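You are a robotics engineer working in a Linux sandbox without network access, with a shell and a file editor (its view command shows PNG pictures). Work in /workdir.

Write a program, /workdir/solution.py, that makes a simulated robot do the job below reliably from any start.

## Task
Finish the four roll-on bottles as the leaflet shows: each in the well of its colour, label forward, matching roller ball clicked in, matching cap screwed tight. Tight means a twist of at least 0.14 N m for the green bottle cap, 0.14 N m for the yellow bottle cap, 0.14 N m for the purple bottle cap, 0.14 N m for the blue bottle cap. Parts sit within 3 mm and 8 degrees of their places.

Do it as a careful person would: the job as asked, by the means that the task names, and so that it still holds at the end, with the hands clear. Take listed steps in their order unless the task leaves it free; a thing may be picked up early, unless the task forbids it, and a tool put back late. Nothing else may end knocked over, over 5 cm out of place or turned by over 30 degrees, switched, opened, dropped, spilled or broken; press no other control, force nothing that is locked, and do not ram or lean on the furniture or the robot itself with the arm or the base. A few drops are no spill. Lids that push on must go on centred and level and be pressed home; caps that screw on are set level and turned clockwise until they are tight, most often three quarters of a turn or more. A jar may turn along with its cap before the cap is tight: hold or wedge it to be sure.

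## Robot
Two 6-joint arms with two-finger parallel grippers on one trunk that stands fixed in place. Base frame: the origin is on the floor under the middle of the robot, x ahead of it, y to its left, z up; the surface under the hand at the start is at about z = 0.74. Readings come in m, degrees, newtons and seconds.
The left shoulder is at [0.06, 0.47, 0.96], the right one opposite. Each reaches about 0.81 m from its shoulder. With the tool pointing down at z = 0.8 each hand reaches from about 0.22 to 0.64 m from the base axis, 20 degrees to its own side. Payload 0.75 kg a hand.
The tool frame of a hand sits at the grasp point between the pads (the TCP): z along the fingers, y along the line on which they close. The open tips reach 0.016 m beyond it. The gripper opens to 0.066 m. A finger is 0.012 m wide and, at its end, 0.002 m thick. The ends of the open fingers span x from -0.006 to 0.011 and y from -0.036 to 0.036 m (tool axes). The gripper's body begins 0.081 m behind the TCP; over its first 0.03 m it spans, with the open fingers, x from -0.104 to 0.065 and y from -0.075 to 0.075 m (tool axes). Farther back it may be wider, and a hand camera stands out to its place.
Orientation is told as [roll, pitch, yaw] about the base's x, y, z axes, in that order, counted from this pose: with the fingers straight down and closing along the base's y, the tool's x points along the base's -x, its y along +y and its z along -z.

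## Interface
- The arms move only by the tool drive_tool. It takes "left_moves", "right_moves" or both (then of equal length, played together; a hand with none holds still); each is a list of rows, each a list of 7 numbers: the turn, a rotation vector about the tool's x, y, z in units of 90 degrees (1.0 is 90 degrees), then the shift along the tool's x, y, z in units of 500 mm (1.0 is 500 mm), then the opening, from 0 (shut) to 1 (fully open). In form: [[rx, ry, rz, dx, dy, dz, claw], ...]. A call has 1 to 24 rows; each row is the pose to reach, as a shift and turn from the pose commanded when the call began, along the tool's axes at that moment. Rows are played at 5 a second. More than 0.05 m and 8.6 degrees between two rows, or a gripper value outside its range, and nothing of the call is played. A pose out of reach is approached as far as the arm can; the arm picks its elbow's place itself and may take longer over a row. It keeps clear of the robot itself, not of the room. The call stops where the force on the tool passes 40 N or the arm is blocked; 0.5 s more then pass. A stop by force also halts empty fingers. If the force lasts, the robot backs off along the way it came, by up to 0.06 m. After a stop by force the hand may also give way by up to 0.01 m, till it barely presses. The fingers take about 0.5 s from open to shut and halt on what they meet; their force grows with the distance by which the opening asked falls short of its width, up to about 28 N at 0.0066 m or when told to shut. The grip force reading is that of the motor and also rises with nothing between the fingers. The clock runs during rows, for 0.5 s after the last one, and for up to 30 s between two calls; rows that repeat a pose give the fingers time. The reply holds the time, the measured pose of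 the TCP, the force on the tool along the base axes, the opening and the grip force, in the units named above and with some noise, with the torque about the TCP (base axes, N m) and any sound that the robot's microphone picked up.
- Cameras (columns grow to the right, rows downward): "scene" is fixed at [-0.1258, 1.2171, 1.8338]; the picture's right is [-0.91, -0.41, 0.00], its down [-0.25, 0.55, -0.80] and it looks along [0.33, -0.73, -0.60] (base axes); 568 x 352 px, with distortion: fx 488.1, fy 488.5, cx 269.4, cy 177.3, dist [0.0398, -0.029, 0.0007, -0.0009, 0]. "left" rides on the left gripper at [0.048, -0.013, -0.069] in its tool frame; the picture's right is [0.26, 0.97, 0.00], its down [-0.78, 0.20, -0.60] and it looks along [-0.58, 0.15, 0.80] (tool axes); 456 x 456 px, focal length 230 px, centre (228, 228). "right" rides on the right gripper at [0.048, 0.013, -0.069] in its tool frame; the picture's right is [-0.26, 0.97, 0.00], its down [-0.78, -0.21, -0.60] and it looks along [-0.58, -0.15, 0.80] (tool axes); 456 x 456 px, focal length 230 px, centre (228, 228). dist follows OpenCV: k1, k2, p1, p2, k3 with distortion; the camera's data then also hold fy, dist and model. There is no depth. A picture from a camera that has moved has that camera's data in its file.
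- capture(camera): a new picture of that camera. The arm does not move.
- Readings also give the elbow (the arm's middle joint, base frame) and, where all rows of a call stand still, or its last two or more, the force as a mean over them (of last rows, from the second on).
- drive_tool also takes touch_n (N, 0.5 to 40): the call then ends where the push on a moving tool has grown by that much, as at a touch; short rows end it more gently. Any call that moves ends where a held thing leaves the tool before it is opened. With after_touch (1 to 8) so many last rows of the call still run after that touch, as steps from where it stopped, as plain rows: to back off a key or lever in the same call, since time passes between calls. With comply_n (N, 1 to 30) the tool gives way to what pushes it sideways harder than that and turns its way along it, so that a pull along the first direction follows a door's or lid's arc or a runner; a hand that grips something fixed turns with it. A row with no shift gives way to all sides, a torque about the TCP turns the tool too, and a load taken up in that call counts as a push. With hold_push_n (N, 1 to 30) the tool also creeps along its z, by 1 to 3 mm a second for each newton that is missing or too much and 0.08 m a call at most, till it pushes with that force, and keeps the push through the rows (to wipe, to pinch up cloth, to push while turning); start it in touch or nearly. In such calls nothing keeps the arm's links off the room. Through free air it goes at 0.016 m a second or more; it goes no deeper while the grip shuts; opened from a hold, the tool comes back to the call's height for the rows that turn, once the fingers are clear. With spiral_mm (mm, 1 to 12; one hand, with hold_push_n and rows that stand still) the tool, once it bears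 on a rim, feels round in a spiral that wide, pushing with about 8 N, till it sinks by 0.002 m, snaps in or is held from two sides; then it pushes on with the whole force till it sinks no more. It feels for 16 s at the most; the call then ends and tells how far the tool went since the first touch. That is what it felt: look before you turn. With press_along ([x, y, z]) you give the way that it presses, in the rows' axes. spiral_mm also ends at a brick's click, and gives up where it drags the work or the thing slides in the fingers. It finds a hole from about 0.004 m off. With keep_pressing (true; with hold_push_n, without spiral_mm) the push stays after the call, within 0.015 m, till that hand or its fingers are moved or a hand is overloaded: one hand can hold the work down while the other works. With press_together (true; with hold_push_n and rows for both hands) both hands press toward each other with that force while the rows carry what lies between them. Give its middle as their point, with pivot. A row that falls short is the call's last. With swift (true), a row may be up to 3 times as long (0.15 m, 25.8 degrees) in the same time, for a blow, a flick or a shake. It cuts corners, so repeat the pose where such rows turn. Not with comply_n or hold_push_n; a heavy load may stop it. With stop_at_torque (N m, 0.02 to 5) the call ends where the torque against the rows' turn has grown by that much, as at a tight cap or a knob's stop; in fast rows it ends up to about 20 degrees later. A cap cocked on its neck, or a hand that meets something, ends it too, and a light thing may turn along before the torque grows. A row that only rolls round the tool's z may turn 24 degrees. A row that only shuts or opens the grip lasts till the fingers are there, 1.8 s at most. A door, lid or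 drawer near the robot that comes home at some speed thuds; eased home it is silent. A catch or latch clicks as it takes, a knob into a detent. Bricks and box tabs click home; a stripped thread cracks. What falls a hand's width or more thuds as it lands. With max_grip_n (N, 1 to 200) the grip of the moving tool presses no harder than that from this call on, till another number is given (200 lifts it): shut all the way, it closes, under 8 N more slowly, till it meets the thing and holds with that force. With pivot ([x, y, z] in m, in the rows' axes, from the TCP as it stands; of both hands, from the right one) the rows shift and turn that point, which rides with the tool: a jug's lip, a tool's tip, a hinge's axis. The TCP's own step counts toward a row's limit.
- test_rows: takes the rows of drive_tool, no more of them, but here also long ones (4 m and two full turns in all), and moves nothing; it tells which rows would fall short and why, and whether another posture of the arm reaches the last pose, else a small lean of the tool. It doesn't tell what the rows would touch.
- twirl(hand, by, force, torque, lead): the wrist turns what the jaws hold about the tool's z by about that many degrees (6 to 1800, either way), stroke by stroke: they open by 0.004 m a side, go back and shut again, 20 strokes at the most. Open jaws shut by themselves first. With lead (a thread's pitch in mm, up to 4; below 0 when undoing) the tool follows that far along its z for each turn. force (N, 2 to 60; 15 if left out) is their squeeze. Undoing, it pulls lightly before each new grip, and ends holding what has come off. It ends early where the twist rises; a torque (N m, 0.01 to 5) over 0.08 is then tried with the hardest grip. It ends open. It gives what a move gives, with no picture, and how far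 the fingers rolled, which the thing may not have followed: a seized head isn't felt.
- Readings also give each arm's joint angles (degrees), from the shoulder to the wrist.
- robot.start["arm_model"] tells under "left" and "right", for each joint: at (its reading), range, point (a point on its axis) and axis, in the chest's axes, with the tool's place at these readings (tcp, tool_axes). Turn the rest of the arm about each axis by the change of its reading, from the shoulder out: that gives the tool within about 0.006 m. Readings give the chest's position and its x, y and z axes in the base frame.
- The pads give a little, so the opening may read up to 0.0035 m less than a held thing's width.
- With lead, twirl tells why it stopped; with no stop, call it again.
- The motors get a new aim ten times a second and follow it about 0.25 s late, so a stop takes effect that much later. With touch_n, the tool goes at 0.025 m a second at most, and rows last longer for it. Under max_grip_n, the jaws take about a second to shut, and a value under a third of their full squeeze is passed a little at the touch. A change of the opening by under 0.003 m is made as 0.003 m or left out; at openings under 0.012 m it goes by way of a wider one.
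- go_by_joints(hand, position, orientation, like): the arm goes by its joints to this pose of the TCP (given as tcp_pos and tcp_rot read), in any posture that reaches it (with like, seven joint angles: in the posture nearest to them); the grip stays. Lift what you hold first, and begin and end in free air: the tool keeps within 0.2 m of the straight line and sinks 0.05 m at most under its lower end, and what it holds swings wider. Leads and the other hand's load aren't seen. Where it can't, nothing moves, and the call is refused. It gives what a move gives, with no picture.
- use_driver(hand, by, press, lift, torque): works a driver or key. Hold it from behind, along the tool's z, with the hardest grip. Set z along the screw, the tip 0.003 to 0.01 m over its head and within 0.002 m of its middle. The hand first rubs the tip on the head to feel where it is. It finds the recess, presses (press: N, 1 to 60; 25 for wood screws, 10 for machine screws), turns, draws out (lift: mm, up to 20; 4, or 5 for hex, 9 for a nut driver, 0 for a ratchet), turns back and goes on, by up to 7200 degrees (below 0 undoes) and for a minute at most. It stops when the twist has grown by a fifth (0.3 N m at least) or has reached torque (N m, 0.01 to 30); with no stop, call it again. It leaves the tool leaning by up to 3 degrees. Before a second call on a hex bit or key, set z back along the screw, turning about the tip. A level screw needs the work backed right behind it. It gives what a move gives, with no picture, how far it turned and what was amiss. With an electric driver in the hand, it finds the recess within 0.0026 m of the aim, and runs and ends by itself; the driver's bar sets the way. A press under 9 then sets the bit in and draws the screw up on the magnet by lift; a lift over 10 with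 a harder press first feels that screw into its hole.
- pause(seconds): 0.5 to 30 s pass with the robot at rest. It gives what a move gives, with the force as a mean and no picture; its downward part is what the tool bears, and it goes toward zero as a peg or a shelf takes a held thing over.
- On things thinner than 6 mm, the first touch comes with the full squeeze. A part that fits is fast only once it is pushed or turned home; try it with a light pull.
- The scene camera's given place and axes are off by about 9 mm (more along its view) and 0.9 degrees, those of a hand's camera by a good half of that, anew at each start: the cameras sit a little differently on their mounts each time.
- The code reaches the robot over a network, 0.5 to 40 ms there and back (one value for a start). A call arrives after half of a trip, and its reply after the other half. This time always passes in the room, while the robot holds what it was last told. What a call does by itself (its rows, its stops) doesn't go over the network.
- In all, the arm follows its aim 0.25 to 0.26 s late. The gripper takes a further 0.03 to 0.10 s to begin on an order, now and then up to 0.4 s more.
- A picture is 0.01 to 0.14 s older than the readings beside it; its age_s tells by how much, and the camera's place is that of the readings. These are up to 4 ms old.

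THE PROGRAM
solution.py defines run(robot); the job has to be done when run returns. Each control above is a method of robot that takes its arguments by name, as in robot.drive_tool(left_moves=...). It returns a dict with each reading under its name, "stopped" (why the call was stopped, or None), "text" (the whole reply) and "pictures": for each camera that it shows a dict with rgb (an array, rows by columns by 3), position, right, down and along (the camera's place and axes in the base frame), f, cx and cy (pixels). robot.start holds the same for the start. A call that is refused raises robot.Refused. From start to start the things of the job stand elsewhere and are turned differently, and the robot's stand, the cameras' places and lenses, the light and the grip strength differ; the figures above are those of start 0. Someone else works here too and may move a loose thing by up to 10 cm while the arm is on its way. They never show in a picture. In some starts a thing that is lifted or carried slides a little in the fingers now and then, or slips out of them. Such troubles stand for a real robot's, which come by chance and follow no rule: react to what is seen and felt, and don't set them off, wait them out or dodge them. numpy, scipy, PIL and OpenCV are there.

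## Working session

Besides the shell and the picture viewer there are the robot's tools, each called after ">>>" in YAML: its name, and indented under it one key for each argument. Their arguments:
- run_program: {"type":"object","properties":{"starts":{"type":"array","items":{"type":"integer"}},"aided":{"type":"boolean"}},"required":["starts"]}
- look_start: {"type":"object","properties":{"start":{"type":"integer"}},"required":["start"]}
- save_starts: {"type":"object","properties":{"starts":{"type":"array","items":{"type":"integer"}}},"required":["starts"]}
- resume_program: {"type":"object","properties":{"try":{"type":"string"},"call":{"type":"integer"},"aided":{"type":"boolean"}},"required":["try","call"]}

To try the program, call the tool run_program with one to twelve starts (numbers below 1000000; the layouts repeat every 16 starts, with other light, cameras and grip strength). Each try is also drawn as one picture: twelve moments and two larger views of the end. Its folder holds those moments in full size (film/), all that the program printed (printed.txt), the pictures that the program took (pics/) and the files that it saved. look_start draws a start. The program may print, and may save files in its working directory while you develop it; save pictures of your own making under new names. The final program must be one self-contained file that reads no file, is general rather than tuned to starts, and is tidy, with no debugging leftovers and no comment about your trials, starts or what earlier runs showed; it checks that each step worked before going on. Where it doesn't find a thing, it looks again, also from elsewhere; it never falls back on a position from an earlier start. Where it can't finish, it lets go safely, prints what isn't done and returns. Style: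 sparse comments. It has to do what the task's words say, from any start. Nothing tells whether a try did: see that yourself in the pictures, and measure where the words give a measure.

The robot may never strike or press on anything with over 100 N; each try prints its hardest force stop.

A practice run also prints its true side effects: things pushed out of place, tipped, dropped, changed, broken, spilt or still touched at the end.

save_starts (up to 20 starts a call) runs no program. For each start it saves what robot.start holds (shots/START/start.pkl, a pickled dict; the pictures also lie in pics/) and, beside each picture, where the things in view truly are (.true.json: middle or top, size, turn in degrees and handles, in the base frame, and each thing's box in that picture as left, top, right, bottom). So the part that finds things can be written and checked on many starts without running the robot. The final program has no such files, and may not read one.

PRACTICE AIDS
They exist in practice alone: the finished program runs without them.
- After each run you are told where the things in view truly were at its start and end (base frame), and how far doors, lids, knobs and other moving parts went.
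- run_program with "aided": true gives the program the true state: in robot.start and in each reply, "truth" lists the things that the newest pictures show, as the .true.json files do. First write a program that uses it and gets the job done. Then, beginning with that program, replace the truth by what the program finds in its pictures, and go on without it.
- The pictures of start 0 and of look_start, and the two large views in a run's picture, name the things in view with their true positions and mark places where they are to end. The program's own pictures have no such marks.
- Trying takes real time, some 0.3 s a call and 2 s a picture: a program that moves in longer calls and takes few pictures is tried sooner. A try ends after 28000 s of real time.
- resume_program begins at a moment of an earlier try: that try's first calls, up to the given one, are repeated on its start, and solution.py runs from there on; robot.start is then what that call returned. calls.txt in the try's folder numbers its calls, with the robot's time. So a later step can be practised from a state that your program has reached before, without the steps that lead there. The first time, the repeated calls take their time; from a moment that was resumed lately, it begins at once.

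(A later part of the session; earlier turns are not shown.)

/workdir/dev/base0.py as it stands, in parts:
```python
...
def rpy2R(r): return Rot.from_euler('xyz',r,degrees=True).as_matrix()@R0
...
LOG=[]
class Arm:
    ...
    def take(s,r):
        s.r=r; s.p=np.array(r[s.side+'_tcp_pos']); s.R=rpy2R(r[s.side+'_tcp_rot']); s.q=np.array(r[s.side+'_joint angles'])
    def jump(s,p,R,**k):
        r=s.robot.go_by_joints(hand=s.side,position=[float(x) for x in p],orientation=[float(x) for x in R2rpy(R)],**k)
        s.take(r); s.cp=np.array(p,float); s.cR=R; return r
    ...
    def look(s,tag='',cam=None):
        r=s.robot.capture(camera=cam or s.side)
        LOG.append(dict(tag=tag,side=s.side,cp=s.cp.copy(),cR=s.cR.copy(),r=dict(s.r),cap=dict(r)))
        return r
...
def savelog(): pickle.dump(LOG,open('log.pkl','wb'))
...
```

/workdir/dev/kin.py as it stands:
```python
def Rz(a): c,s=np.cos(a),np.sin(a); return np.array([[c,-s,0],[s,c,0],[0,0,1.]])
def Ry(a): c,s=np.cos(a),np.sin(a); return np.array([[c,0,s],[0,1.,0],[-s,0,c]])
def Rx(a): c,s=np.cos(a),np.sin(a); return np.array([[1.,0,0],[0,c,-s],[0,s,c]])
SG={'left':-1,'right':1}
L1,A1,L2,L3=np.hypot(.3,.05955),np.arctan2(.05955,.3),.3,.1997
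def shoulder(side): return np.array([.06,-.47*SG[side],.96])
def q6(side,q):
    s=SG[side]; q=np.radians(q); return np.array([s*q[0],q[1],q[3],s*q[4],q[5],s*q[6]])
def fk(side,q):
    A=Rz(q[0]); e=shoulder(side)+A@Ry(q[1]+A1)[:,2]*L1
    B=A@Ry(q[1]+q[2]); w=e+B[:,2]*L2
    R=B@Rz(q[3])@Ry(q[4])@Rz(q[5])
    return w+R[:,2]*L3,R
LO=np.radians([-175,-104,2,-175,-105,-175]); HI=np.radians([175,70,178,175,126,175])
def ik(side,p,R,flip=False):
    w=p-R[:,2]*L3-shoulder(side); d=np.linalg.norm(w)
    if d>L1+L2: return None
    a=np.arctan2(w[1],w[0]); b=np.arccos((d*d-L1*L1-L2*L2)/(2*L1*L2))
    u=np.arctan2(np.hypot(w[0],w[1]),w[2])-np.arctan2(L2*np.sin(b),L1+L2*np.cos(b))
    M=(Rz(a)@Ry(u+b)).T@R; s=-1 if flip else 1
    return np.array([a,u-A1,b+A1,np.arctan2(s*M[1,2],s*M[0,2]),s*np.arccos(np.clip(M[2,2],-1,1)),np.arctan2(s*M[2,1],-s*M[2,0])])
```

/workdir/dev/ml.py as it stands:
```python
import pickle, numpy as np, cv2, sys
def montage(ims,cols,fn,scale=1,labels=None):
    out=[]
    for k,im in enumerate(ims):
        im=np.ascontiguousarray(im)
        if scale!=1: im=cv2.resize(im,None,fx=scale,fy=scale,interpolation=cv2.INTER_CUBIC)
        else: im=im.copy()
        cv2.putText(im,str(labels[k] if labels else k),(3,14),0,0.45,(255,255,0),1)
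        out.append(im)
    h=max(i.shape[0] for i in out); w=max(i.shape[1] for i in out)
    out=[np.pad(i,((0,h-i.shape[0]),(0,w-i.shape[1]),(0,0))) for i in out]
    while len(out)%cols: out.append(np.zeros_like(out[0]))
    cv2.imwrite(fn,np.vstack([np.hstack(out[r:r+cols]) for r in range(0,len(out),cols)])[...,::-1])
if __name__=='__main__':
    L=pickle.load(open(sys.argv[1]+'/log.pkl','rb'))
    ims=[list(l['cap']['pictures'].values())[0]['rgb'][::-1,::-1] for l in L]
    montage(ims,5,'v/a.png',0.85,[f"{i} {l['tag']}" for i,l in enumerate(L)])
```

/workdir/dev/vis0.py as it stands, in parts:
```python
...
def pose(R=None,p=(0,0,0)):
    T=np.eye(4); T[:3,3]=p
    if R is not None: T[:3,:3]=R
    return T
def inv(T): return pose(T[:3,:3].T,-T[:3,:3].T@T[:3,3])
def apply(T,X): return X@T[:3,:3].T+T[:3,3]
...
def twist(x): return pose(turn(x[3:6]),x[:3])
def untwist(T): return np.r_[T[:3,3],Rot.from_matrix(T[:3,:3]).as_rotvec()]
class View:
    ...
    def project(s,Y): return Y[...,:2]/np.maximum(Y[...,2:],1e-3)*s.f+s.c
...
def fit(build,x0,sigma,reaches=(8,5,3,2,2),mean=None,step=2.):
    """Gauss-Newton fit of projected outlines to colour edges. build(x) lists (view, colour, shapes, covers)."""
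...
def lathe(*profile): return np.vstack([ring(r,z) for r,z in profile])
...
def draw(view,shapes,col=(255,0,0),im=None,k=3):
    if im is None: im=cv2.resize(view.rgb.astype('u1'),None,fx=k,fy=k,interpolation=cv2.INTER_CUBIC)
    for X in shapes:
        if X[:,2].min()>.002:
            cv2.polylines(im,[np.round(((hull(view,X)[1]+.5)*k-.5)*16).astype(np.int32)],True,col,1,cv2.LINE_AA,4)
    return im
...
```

View /workdir/v/a.png

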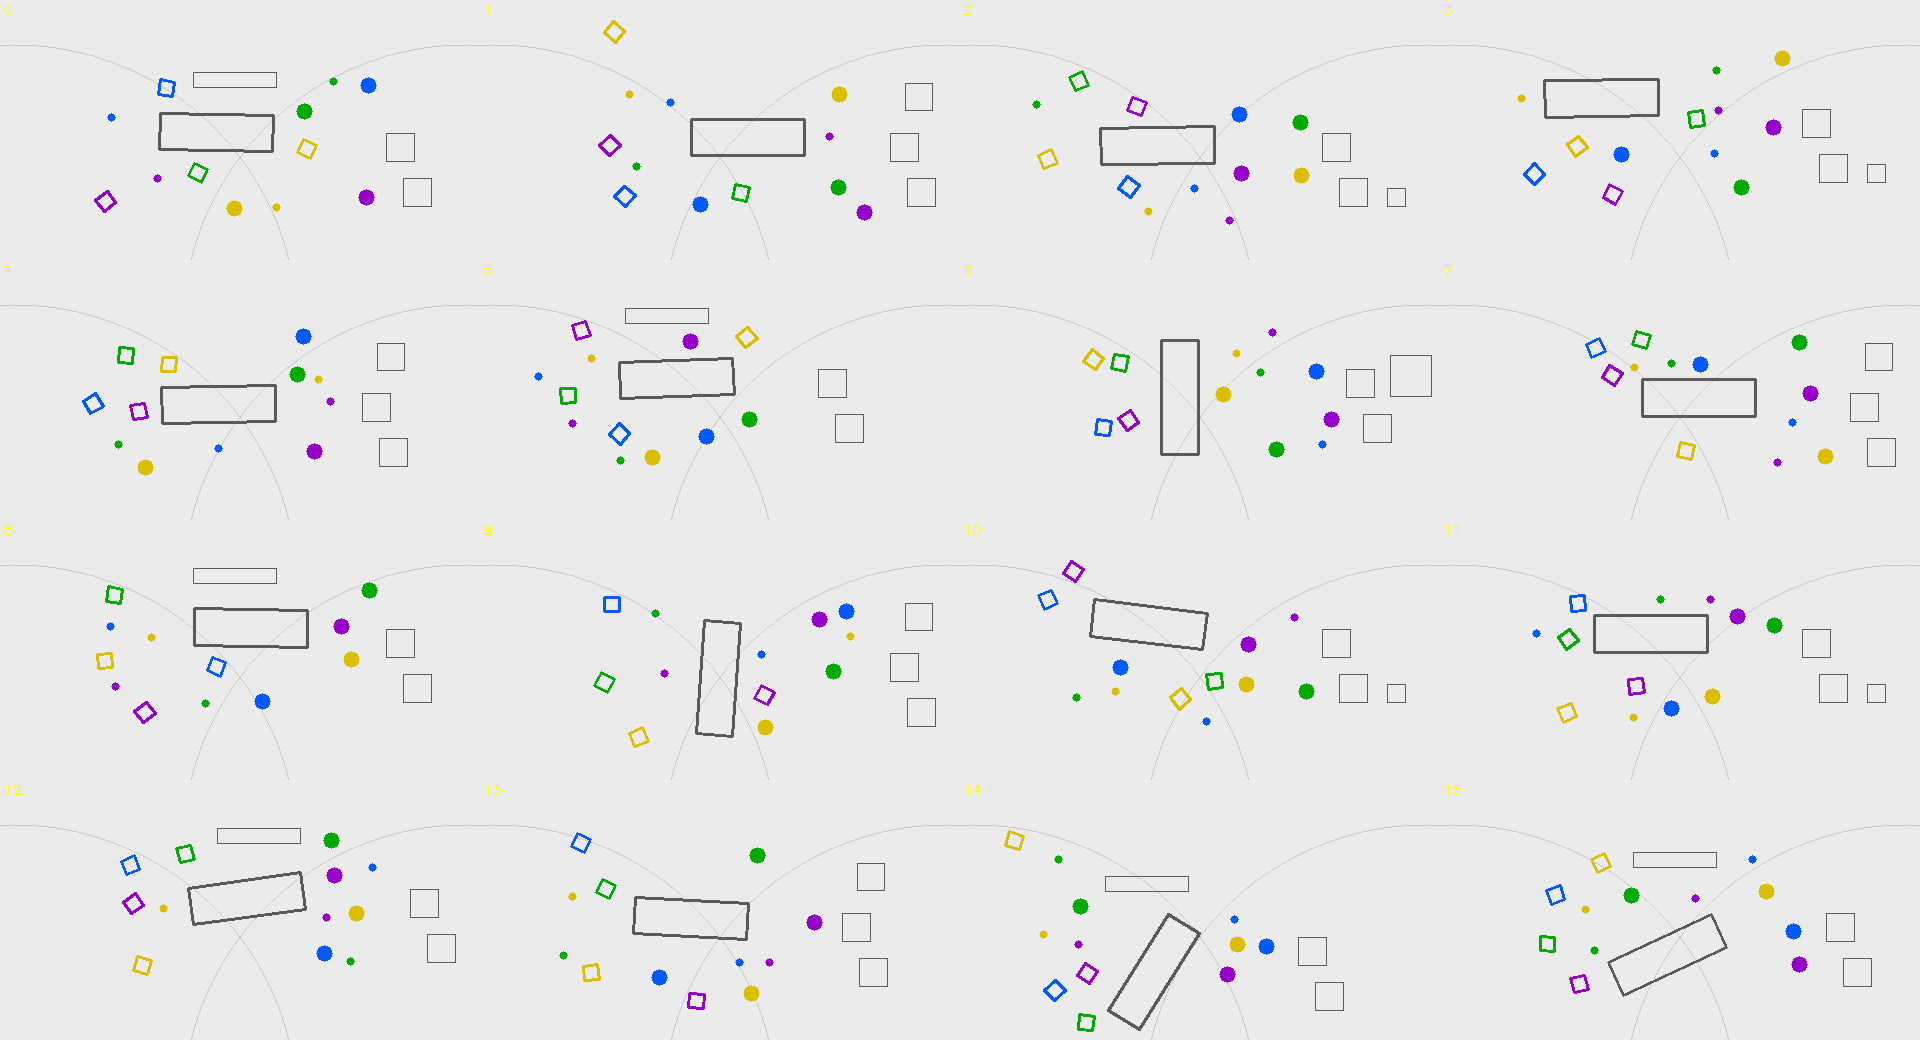

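```bash
cd /workdir; cat > dev/t10.py <<'E'
exec(open('dev/base0.py').read()); exec(open('dev/kin.py').read()); exec(open('dev/vis0.py').read())
np.set_printoptions(precision=2,suppress=True,linewidth=220,sign=' ',floatmode='fixed')
from scipy.optimize import least_squares
D=pickle.load(open('dev/cams.pkl','rb'))
def frames(side,q):
    A=Rz(q[0]); s=shoulder(side); e=s+A@Ry(q[1]+A1)[:,2]*L1
    B=A@Ry(q[1]+q[2]); w=e+B[:,2]*L2; C=B@Rz(q[3]); R=C@Ry(q[4])@Rz(q[5]); p=w+R[:,2]*L3
    return [s,s,e,w,w,w],[A[:,2],A[:,1],A[:,1],B[:,2],C[:,1],R[:,2]],p,R
def grav(side,q):
    P,Z,p,R=frames(side,q); s,_,e,w=P[:4]
    ms=[(0.8,(s+e)/2,1),(0.7,(e+w)/2,2),(0.9,w+R@[-.01,0,.08],5)]
    return np.array([sum(Z[j]@np.cross(c-P[j],[0,0,-9.81*m]) for m,c,k in ms if j<=k) for j in range(6)])
for mode in range(4):
  print('mode',mode)
  for st in(0,2,9):
    for s in SG:
        d=[x for x in D if x['st']==st and x['s']==s and x['good']>.6 and x['tag']=='rack']
        Q=[ik(s,x['tool'][:3,3],x['tool'][:3,:3]) for x in d]; G=[grav(s,q) for q in Q]
        W=[np.linalg.cholesky(np.linalg.inv(x['cov']*2+np.diag([.0002]*3+[.001]*3)**2)).T for x in d]
        def raw(x):
            out=[]
            for k,q,g in zip(d,Q,G):
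                qq=q+x[:6]
                if mode>=1: qq=qq+np.r_[0,x[12:17]]*g
                p,R=fk(s,qq); T=pose(R,p)
                if mode>=3: T=pose(None,shoulder(s))@twist(x[17:23])@pose(None,-shoulder(s))@T
                M=k['M']
                if mode>=2: M=twist(x[6:12])@M
                out.append(untwist(inv(k['cam'])@T@M))
            return out
        f=lambda x:np.r_[np.concatenate([w@e for w,e in zip(W,raw(x))]),x/np.r_[[.03]*6,[.002]*3,[.02]*3,[.02]*5,[.003]*3,[.01]*3]]
        r=least_squares(f,np.zeros(23),loss='soft_l1',f_scale=2); x=r.x; E=np.array(raw(x))
        print(st,s[0],len(d),'%.0f'%r.cost,np.degrees(x[:6]),np.degrees(x[12:17]) if mode else '',x[6:12]*[1e3,1e3,1e3,57,57,57] if mode>1 else '',x[17:]*[1e3,1e3,1e3,57,57,57] if mode>2 else '','med',np.median(abs(E),0)*[1e3,1e3,1e3,57,57,57])
E
python3 dev/t10.py
```

```text
mode 0
0 l 26 152 [-0.71  0.41 -0.47  1.52  0.04 -1.83]    med [ 0.49  0.85  0.45  0.30  0.16  0.15]
0 r 26 605 [ 0.30 -1.28  1.85  1.76 -3.73  3.83]    med [ 1.77  1.41  1.43  0.23  0.13  0.32]
2 l 26 178 [ 0.24  0.02  0.06 -1.41 -0.34 -0.43]    med [ 1.43  0.82  0.43  0.16  0.30  0.23]
2 r 26 47 [-0.18  0.09  0.01  0.66 -0.03 -2.06]    med [ 0.48  0.52  0.55  0.14  0.11  0.07]
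9 l 25 299 [ 0.79  0.66 -0.59 -1.06  1.65  1.82]    med [ 1.82  0.92  0.99  0.23  0.20  0.11]
9 r 26 51 [-0.23  0.00  0.16  0.96 -0.49 -0.20]    med [ 0.44  0.50  0.56  0.15  0.07  0.08]
mode 1
0 l 26 130 [-0.66  0.67 -0.37  1.44  0.16 -1.75] [-0.02 -0.07  0.40 -0.07  0.06]   med [ 0.73  0.74  0.43  0.25  0.15  0.14]
0 r 26 431 [ 0.29 -2.03  1.22  1.75 -3.78  3.85] [ 0.08  0.22  1.26  0.46 -0.02]   med [ 1.42  1.06  0.88  0.27  0.11  0.23]
2 l 26 145 [ 0.27 -0.27  0.16 -1.44 -0.41 -0.39] [ 0.03  0.01  0.37 -0.43  0.16]   med [ 1.29  0.67  0.57  0.20  0.24  0.19]
2 r 26 45 [-0.18  0.04  0.22  0.65 -0.03 -2.06] [ 0.01 -0.06 -0.07  0.05  0.09]   med [ 0.41  0.44  0.57  0.15  0.09  0.08]
9 l 25 236 [ 0.84  1.19 -0.55 -1.09  1.69  1.96] [-0.07 -0.03 -0.51 -0.41 -2.50]   med [ 1.32  1.17  0.94  0.28  0.15  0.10]
9 r 26 46 [-0.21  0.02 -0.02  0.96 -0.49 -0.18] [-0.01  0.05  0.13  0.07 -0.11]   med [ 0.51  0.49  0.55  0.13  0.07  0.07]
mode 2
0 l 26 50 [-0.64  0.01 -0.26  1.51 -0.00 -1.23] [ 0.00 -0.02  0.15 -0.02  0.00] [ 0.01 -0.36  2.33  0.16  0.37 -0.53]  med [ 0.50  0.74  0.36  0.16  0.07  0.07]
0 r 26 350 [ 0.13 -2.08  1.34  1.76 -3.60  2.69] [ 0.09  0.12  0.83  0.30 -0.64] [ 2.27  1.55  0.93 -0.09 -0.08  1.03]  med [ 1.12  1.39  1.19  0.23  0.10  0.15]
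2 l 26 87 [ 0.24 -0.68  0.38 -1.36 -0.48 -0.32] [ 0.04 -0.00  0.49 -0.16  0.24] [-0.25  0.45  1.71  0.22  0.21 -0.14]  med [ 0.80  0.61  0.49  0.15  0.11  0.12]
2 r 26 22 [-0.26 -0.14  0.10  0.67 -0.11 -1.49] [ 0.01  0.01 -0.10 -0.14  0.58] [ 0.16  0.29  1.04 -0.13  0.14 -0.63]  med [ 0.49  0.42  0.30  0.10  0.10  0.08]
9 l 25 180 [ 0.77  0.63 -0.16 -1.10  1.51  1.34] [-0.04 -0.04 -0.41 -0.36 -1.62] [-0.54  1.77  0.79  0.24  0.24  0.57]  med [ 0.62  0.96  0.83  0.21  0.08  0.13]
9 r 26 19 [-0.23 -0.21  0.33  0.98 -0.46 -0.14] [ 0.01 -0.04 -0.07 -0.03  0.44] [ 0.42 -0.16  1.01 -0.02  0.17 -0.06]  med [ 0.43  0.45  0.50  0.09  0.08  0.08]
mode 3
0 l 26 29 [-0.42 -0.48 -0.16  1.55  0.17 -1.10] [ 0.01 -0.08 -0.19 -0.11  0.23] [ 0.16  0.16  0.74  0.12  0.25 -0.47] [-0.73 -1.72 -1.19  0.23  0.54 -0.05] med [ 0.43  0.61  0.14  0.10  0.08  0.06]
0 r 26 42 [-0.43 -0.81  0.47  1.64 -3.22  2.27] [ 0.01 -0.13 -0.34 -0.22  0.80] [-0.29  0.20  1.07 -0.14  0.25  0.90] [-10.54  -1.80   1.32  -0.23   0.71  -0.05] med [ 0.31  0.74  0.37  0.08  0.09  0.06]
2 l 26 27 [ 0.22 -0.52  0.03 -1.30 -0.40 -0.28] [-0.00 -0.03 -0.03 -0.03  0.04] [-0.50  0.09  2.06  0.07  0.13 -0.13] [-1.14  1.87  1.14  0.12  0.62  0.02] med [ 0.37  0.46  0.37  0.07  0.08  0.05]
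2 r 26 16 [-0.28  0.13 -0.05  0.68 -0.15 -1.50] [-0.00  0.04  0.07 -0.03  0.04] [ 0.47  0.07  1.71 -0.19  0.05 -0.63] [-0.68  0.48  2.18 -0.06 -0.07 -0.03] med [ 0.31  0.30  0.38  0.08  0.06  0.06]
9 l 25 71 [ 0.27  0.28  0.35 -1.19  1.39  1.03] [ 0.01 -0.06 -0.00  0.06 -1.00] [ 0.01  0.94  1.89  0.19  0.14  0.45] [ 5.03  1.23  1.51 -0.03 -0.30  0.03] med [ 0.35  0.60  0.56  0.16  0.08  0.07]
9 r 26 16 [-0.25 -0.35  0.38  0.99 -0.46 -0.17] [ 0.01 -0.04 -0.11 -0.07  0.46] [ 0.67 -0.28  0.92 -0.06  0.13 -0.07] [-0.26  0.72  0.25 -0.13  0.01 -0.03] med [ 0.42  0.36  0.40  0.06  0.07  0.06]
```

```bash
cd /workdir; python3 dev/ml.py runs/004_start0; cat dev/e1.py | head -30
```

```text
def run(robot):
    L=Arm(robot,'left'); Rr=Arm(robot,'right')
    T={t['name']:t for t in robot.start['truth']} if isinstance(robot.start['truth'],list) else robot.start['truth']
    print(type(robot.start['truth']), list(T)[:30])
    t=time.time(); r=Rr.jump([.3,-.3,1.0],rpy2R([0,0,0]));  print(Rr.err())
    t=time.time(); r=L.move(L.cp+[0,0,-.02])
    t=time.time(); r=L.look(); print(time.time()-t, r.keys(), r['pictures'].keys()); print(r['text'])
    for arm,name,yaws in [(L,'purple roller ball insert',[0,45]),(L,'blue roller ball insert',[0,-45,45]),(Rr,'yellow roller ball insert',[-30,60]),(Rr,'yellow bottle cap',[-40,50]),(Rr,'green bottle cap',[0,])]:
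        c=np.array(T[name]['centre'])
        for y in yaws:
            R=rpy2R([0,0,y])
            arm.move([c[0],c[1],.87],R); arm.move([c[0],c[1],.775],R); print(name,y,arm.err(),arm.r['time_s'],arm.r['stopped']); arm.look(name); print(arm.err())
            arm.move([c[0],c[1],.87],R)
        if name=='blue roller ball insert':
            for nm in ['purple roll-on bottle','blue roll-on bottle']:
                c=np.array(T[nm]['centre'])
                for tilt in (0,30):
                    R=rpy2R([0,-tilt,0])
                    arm.move([c[0],c[1],.88],R); arm.move([c[0],c[1],.84],R); arm.look(nm); print(arm.err()); arm.move([c[0],c[1],.88],R)
            arm.move([.47,.09,.87],rpy2R([0,0,0])); arm.look('rack'); arm.move([.58,.05,.88],rpy2R([0,-10,0])); arm.look('holder')
            arm.move([.3,.35,1.0],rpy2R([0,0,0]))
    savelog()
```

View /workdir/v/a.png

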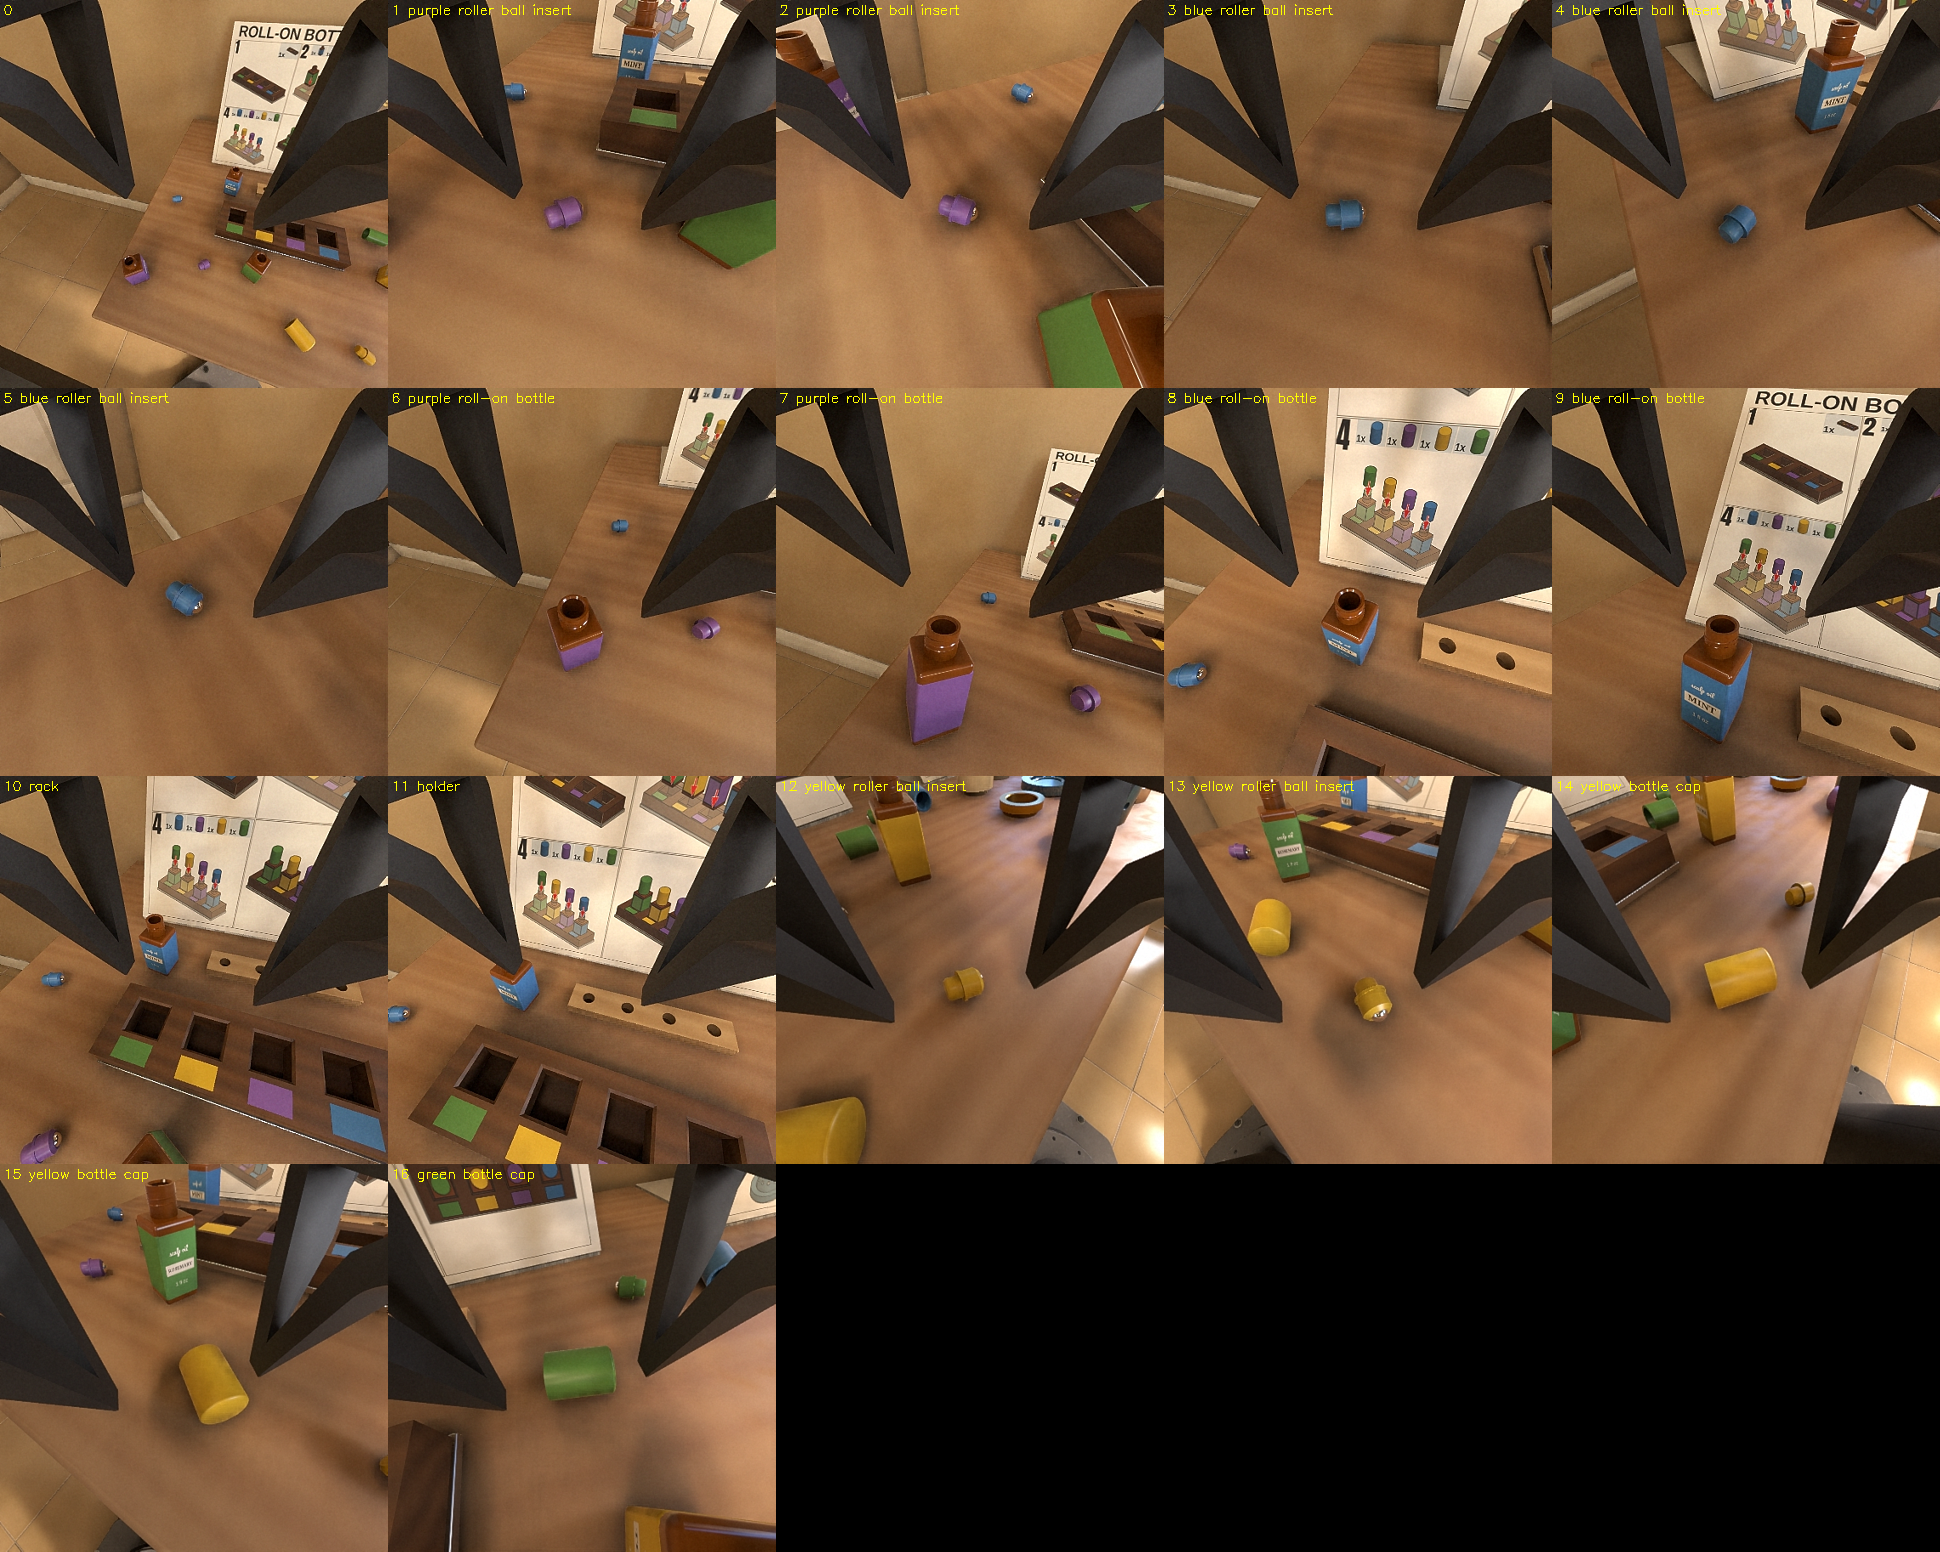

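```bash
cd /workdir; cat > dev/cal0.py <<'E'
# offline calibration from the bundle's cameras: CAL[st,side] -> function(View)->true camera pose
exec(open('dev/base0.py').read()); exec(open('dev/kin.py').read()); exec(open('dev/vis0.py').read())
import sys; sys.path.insert(0,'dev')
from ml import montage
np.set_printoptions(precision=2,suppress=True,linewidth=220,sign=' ',floatmode='fixed')
from scipy.optimize import least_squares
D=pickle.load(open('dev/cams.pkl','rb')); CAL={}
def model(s,q,x,M):
    p,R=fk(s,q+x[:6]); return pose(None,shoulder(s))@twist(x[12:18])@pose(None,-shoulder(s))@pose(R,p)@twist(x[6:12])@M
for st in(0,2,9):
    for s in SG:
        d=[x for x in D if x['st']==st and x['s']==s and x['good']>.6 and x['tag']=='rack']
        Q=[ik(s,x['tool'][:3,3],x['tool'][:3,:3]) for x in d]
        W=[np.linalg.cholesky(np.linalg.inv(x['cov']*2+np.diag([.0002]*3+[.001]*3)**2)).T for x in d]
        f=lambda x:np.r_[np.concatenate([w@untwist(inv(k['cam'])@model(s,q,x,k['M'])) for w,k,q in zip(W,d,Q)]),x/np.r_[[.03]*6,[.002]*3,[.02]*3,[.005]*3,[.01]*3]]
        r=least_squares(f,np.zeros(18),loss='soft_l1',f_scale=2); CAL[st,s]=(r.x,d[0]['M'])
pickle.dump(CAL,open('dev/cal0.pkl','wb'))
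E
python3 dev/cal0.py
cat > dev/t11.py <<'E'
exec(open('dev/base0.py').read()); exec(open('dev/kin.py').read()); exec(open('dev/vis0.py').read())
import sys; sys.path.insert(0,'dev')
from ml import montage
np.set_printoptions(precision=2,suppress=True,linewidth=220,sign=' ',floatmode='fixed')
CAL=pickle.load(open('dev/cal0.pkl','rb'))
def model(s,q,x,M):
    p,R=fk(s,q+x[:6]); return pose(None,shoulder(s))@twist(x[12:18])@pose(None,-shoulder(s))@pose(R,p)@twist(x[6:12])@M
L=pickle.load(open('runs/004_start0/log.pkl','rb'))
def roller(S): return [lathe((S[0],-.0115),(S[1],S[2]),(S[1],S[4])),lathe((S[3],S[4]),(S[3],S[5])),lathe((S[6],S[5]),(S[6],S[7]),(S[8],S[9]))]
def cap(S): return [lathe((S[0],-.0165),(S[1],S[2]),(S[3],S[4]))]
for kind,fn,S0,zc,tl in(('insert',roller,np.array([5.3,6.25,-10,8.8,-3.5,-2,7.8,6,5,9])*1e-3,.7485,5),('cap',cap,np.array([12.5,12.5,15.3,11.5,16.5])*1e-3,.7525,0)):
    I=[]
    for l in L:
        if kind not in l['tag']: continue
        s=l['side']; v=View(l['cap']['pictures'][s]); q=ik(s,np.array(l['r'][s+'_tcp_pos']),rpy2R(l['r'][s+'_tcp_rot'])); C=model(s,q,*CAL[0,s])
        t=[t for t in l['cap']['truth'] if t['name']==l['tag']][0]; c=l['tag'].split()[0]; best=None
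        for a in np.radians(np.arange(0,360,30)):
            T=inv(C)@pose(Rz(a)@Ry(np.radians(90+tl)),[*t['centre'][:2],zc])
            x,info=fit(lambda x:[(v,c,[apply(T@twist(np.r_[x,0]),X) for X in fn(S0)],[])],np.zeros(5),[.002]*3+[.03,.3][::-1],(6,4,3,2))
            if best is None or info['good']>best[0]: best=(info['good'],T@twist(np.r_[x,0]),a)
        I.append((v,c,best[1],C,t))
    n=len(S0); N=len(I)
    build=lambda x:[(v,c,[apply(T@twist(np.r_[x[n+5*k:n+5*k+5],0]),X) for X in fn(x[:n])],[]) for k,(v,c,T,C,t) in enumerate(I)]
    sg=np.r_[[.001]*n,np.tile([.002,.002,.002,.1,.1],N)]
    if kind=='cap': sg[4]=1e-6
    else: sg[3]=.0002
    x,info=fit(build,np.r_[S0,np.zeros(5*N)],sg,(3,2,2,2,2),step=1.)
    print(kind,x[:n]*1e3,info['good'],info['rms']); ims=[]
    for k,((v,c,sh,_),(_,_,T,C,t)) in enumerate(zip(build(x),I)):
        W=C@T@twist(np.r_[x[n+5*k:n+5*k+5],0]); print(t['name'],(W[:3,3]-t['centre'])*1e3,W[2,3]*1e3,np.degrees(np.arccos(W[2,2])),np.degrees(np.arctan2(W[1,2],W[0,2])),t['yaw'])
        K=6 if kind=='insert' else 3; r=int(150/K); im=draw(v,sh,k=K); u=(v.project(np.vstack(sh).mean(0))*K).astype(int); im0=draw(v,[],k=K)
        ims+=[i[u[1]-150:u[1]+150,u[0]-150:u[0]+150][::-1,::-1] for i in(im0,im)]
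    if kind=='insert': A=ims
montage(A+ims,6,'v/a.png')
E
python3 dev/t11.py
```

```text
insert [  5.24   6.34 -10.08   8.70  -3.67  -1.99   7.92   6.16   5.58   8.44] 0.88448143 0.2912425292096649
purple roller ball insert [-0.40  0.46  0.18] 749.1807644318571 95.69745519958342 -47.553110864333235 -48.0
purple roller ball insert [-0.56 -0.28  0.48] 749.4821069433194 97.11260252783666 -45.87283224685632 -48.0
blue roller ball insert [ 0.06 -0.36  0.25] 748.254436662536 93.17364234638016 -67.84949393130411 -138.0
blue roller ball insert [-0.54  0.35  1.65] 749.6525589439349 96.58231940755311 -66.54499572175386 -138.0
blue roller ball insert [ 0.13 -0.54 -0.03] 747.9704199146463 94.56093948736611 -66.83633935022185 -138.0
yellow roller ball insert [-0.93 -0.65  0.67] 749.6668240529951 91.99091969149252 -118.20118216177387 -117.0
yellow roller ball insert [-1.57 -0.97  1.35] 750.3473885893385 93.9760769427981 -117.12410494140529 -117.0
cap [ 12.53  12.52  15.26  10.94  16.50] 0.94261473 0.24202170749928992
yellow bottle cap [-0.76 -0.40  1.34] 753.3358994850332 90.82097196932675 -128.81170829641906 50.0
yellow bottle cap [-1.13 -0.68  1.23] 753.2276564172985 89.98619674460477 -129.4473320531217 50.0
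green bottle cap [ 0.80  0.56 -0.38] 751.6172096928029 87.60619830951367 78.58483046618139 77.0
```

View /workdir/v/a.png

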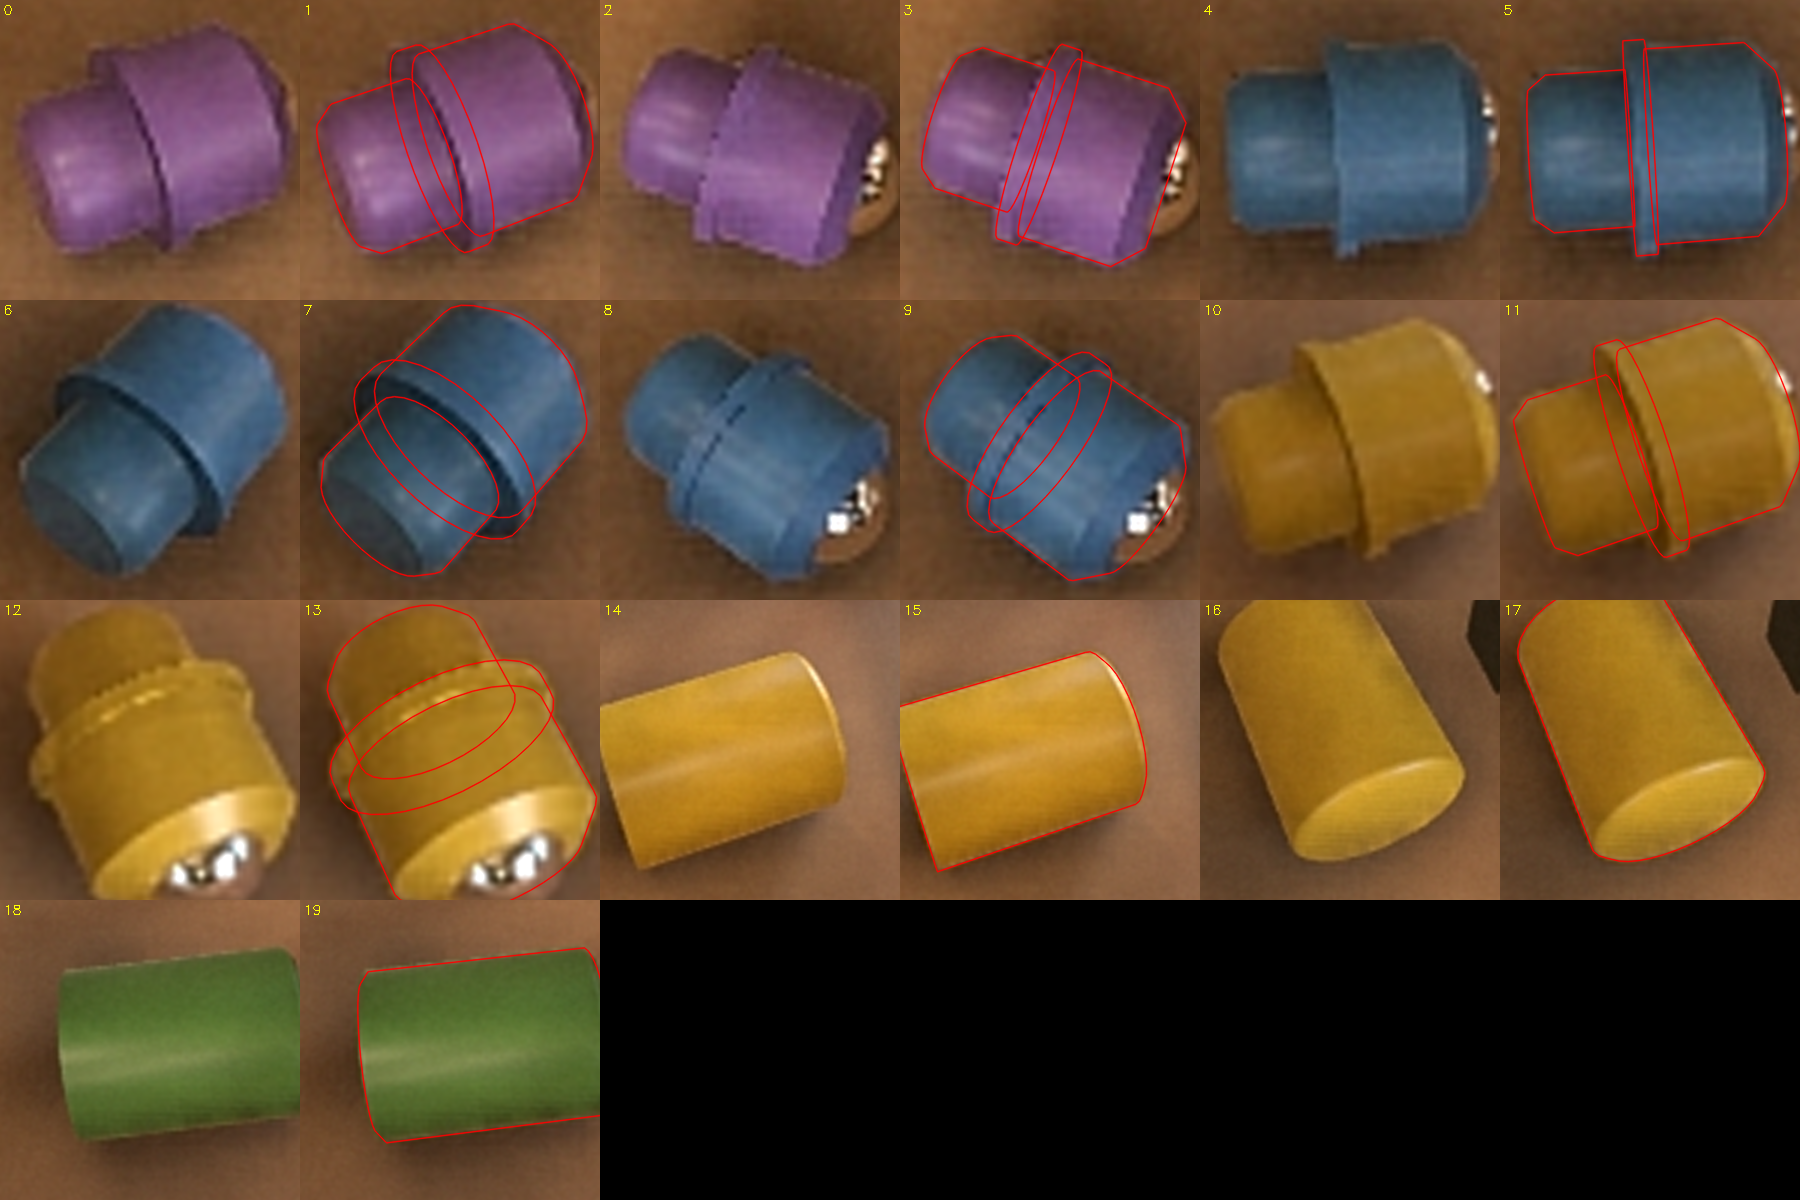

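```bash
cd /workdir; cat > dev/e4.py <<'E'
SURVEY=[(.30,.28,.94,0,-10),(.43,.29,.93,10,10),(.41,.13,.93,80,0),(.43,.08,.93,0,15),(.36,.12,.93,0,50),(.29,.04,.94,0,0),(.42,.22,.93,-90,10),(.47,.20,.93,-100,45),(.47,.22,.93,-165,-10)]
def glide(a,q):
    s=a.side; cur=ik(s,a.cp,a.cR)
    for n in range(1,80):
        P=[pose(*fk(s,cur+(q-cur)*i/n)[::-1]) for i in range(n+1)]; st=[untwist(inv(x)@y) for x,y in zip(P,P[1:])]
        if max(np.linalg.norm(x[:3]) for x in st)<.047 and max(np.linalg.norm(x[3:]) for x in st)<.14: break
    P=P[1:]+[P[-1]]*2
    while P:
        C=pose(a.cR,a.cp); rows=[untwist(inv(C)@x) for x in P[:18]]
        r=a.robot.drive_tool(**{s+'_moves':[[*map(float,x[3:]/(np.pi/2)),*map(float,x[:3]/.5),a.g] for x in rows]}); a.take(r)
        if r['stopped']: print(r['text'])
        a.cR,a.cp=P[:18][-1][:3,:3],P[:18][-1][:3,3]; P=P[18:]
def run(robot):
    A={s:Arm(robot,s) for s in SG}
    park=lambda s:(np.array([.27,-.45*SG[s],1.02]),rpy2R([0,0,0]))
    for s in SG: A[s].jump(*park(s))
    for s in SG:
        a=A[s]; o=-SG[s]
        for x,y,z,yaw,tilt in SURVEY:
            q=ik(s,np.array([x,y*o,z]),rpy2R([0,-tilt,yaw*o])); glide(a,q); a.look('survey')
            if abs(q6(s,a.q)-q).max()>.06: print('off',np.degrees(q6(s,a.q)-q))
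        glide(a,ik(s,*park(s)))
    LOG.append(dict(tag='start',start={k:v for k,v in robot.start.items()}))
    savelog()
E
cat dev/base0.py dev/kin.py dev/vis0.py dev/e4.py > solution.py
python3 - <<'E'
exec(open('/workdir/solution.py').read())
for x,y,z,yaw,tilt in SURVEY:
    q=ik('left',np.array([x,y,z]),rpy2R([0,-tilt,yaw])); print(np.degrees(q).round())
E
```

```text
[-35.   0. 114.  -6.  74. -33.]
[-29.  10. 104.   7.  59. -42.]
[ -44.   28.   74.    0.   77. -124.]
[-51.  32.  70.  12.  69. -54.]
[ -67.   15.  111.   64.   52. -108.]
[-62.  28.  73.   0.  79. -62.]
[-31.  16.  95. -10.  64.  63.]
[-17.  26.  90. -50.  67. 105.]
[-35.  23.  84.   8.  67. 128.]
```

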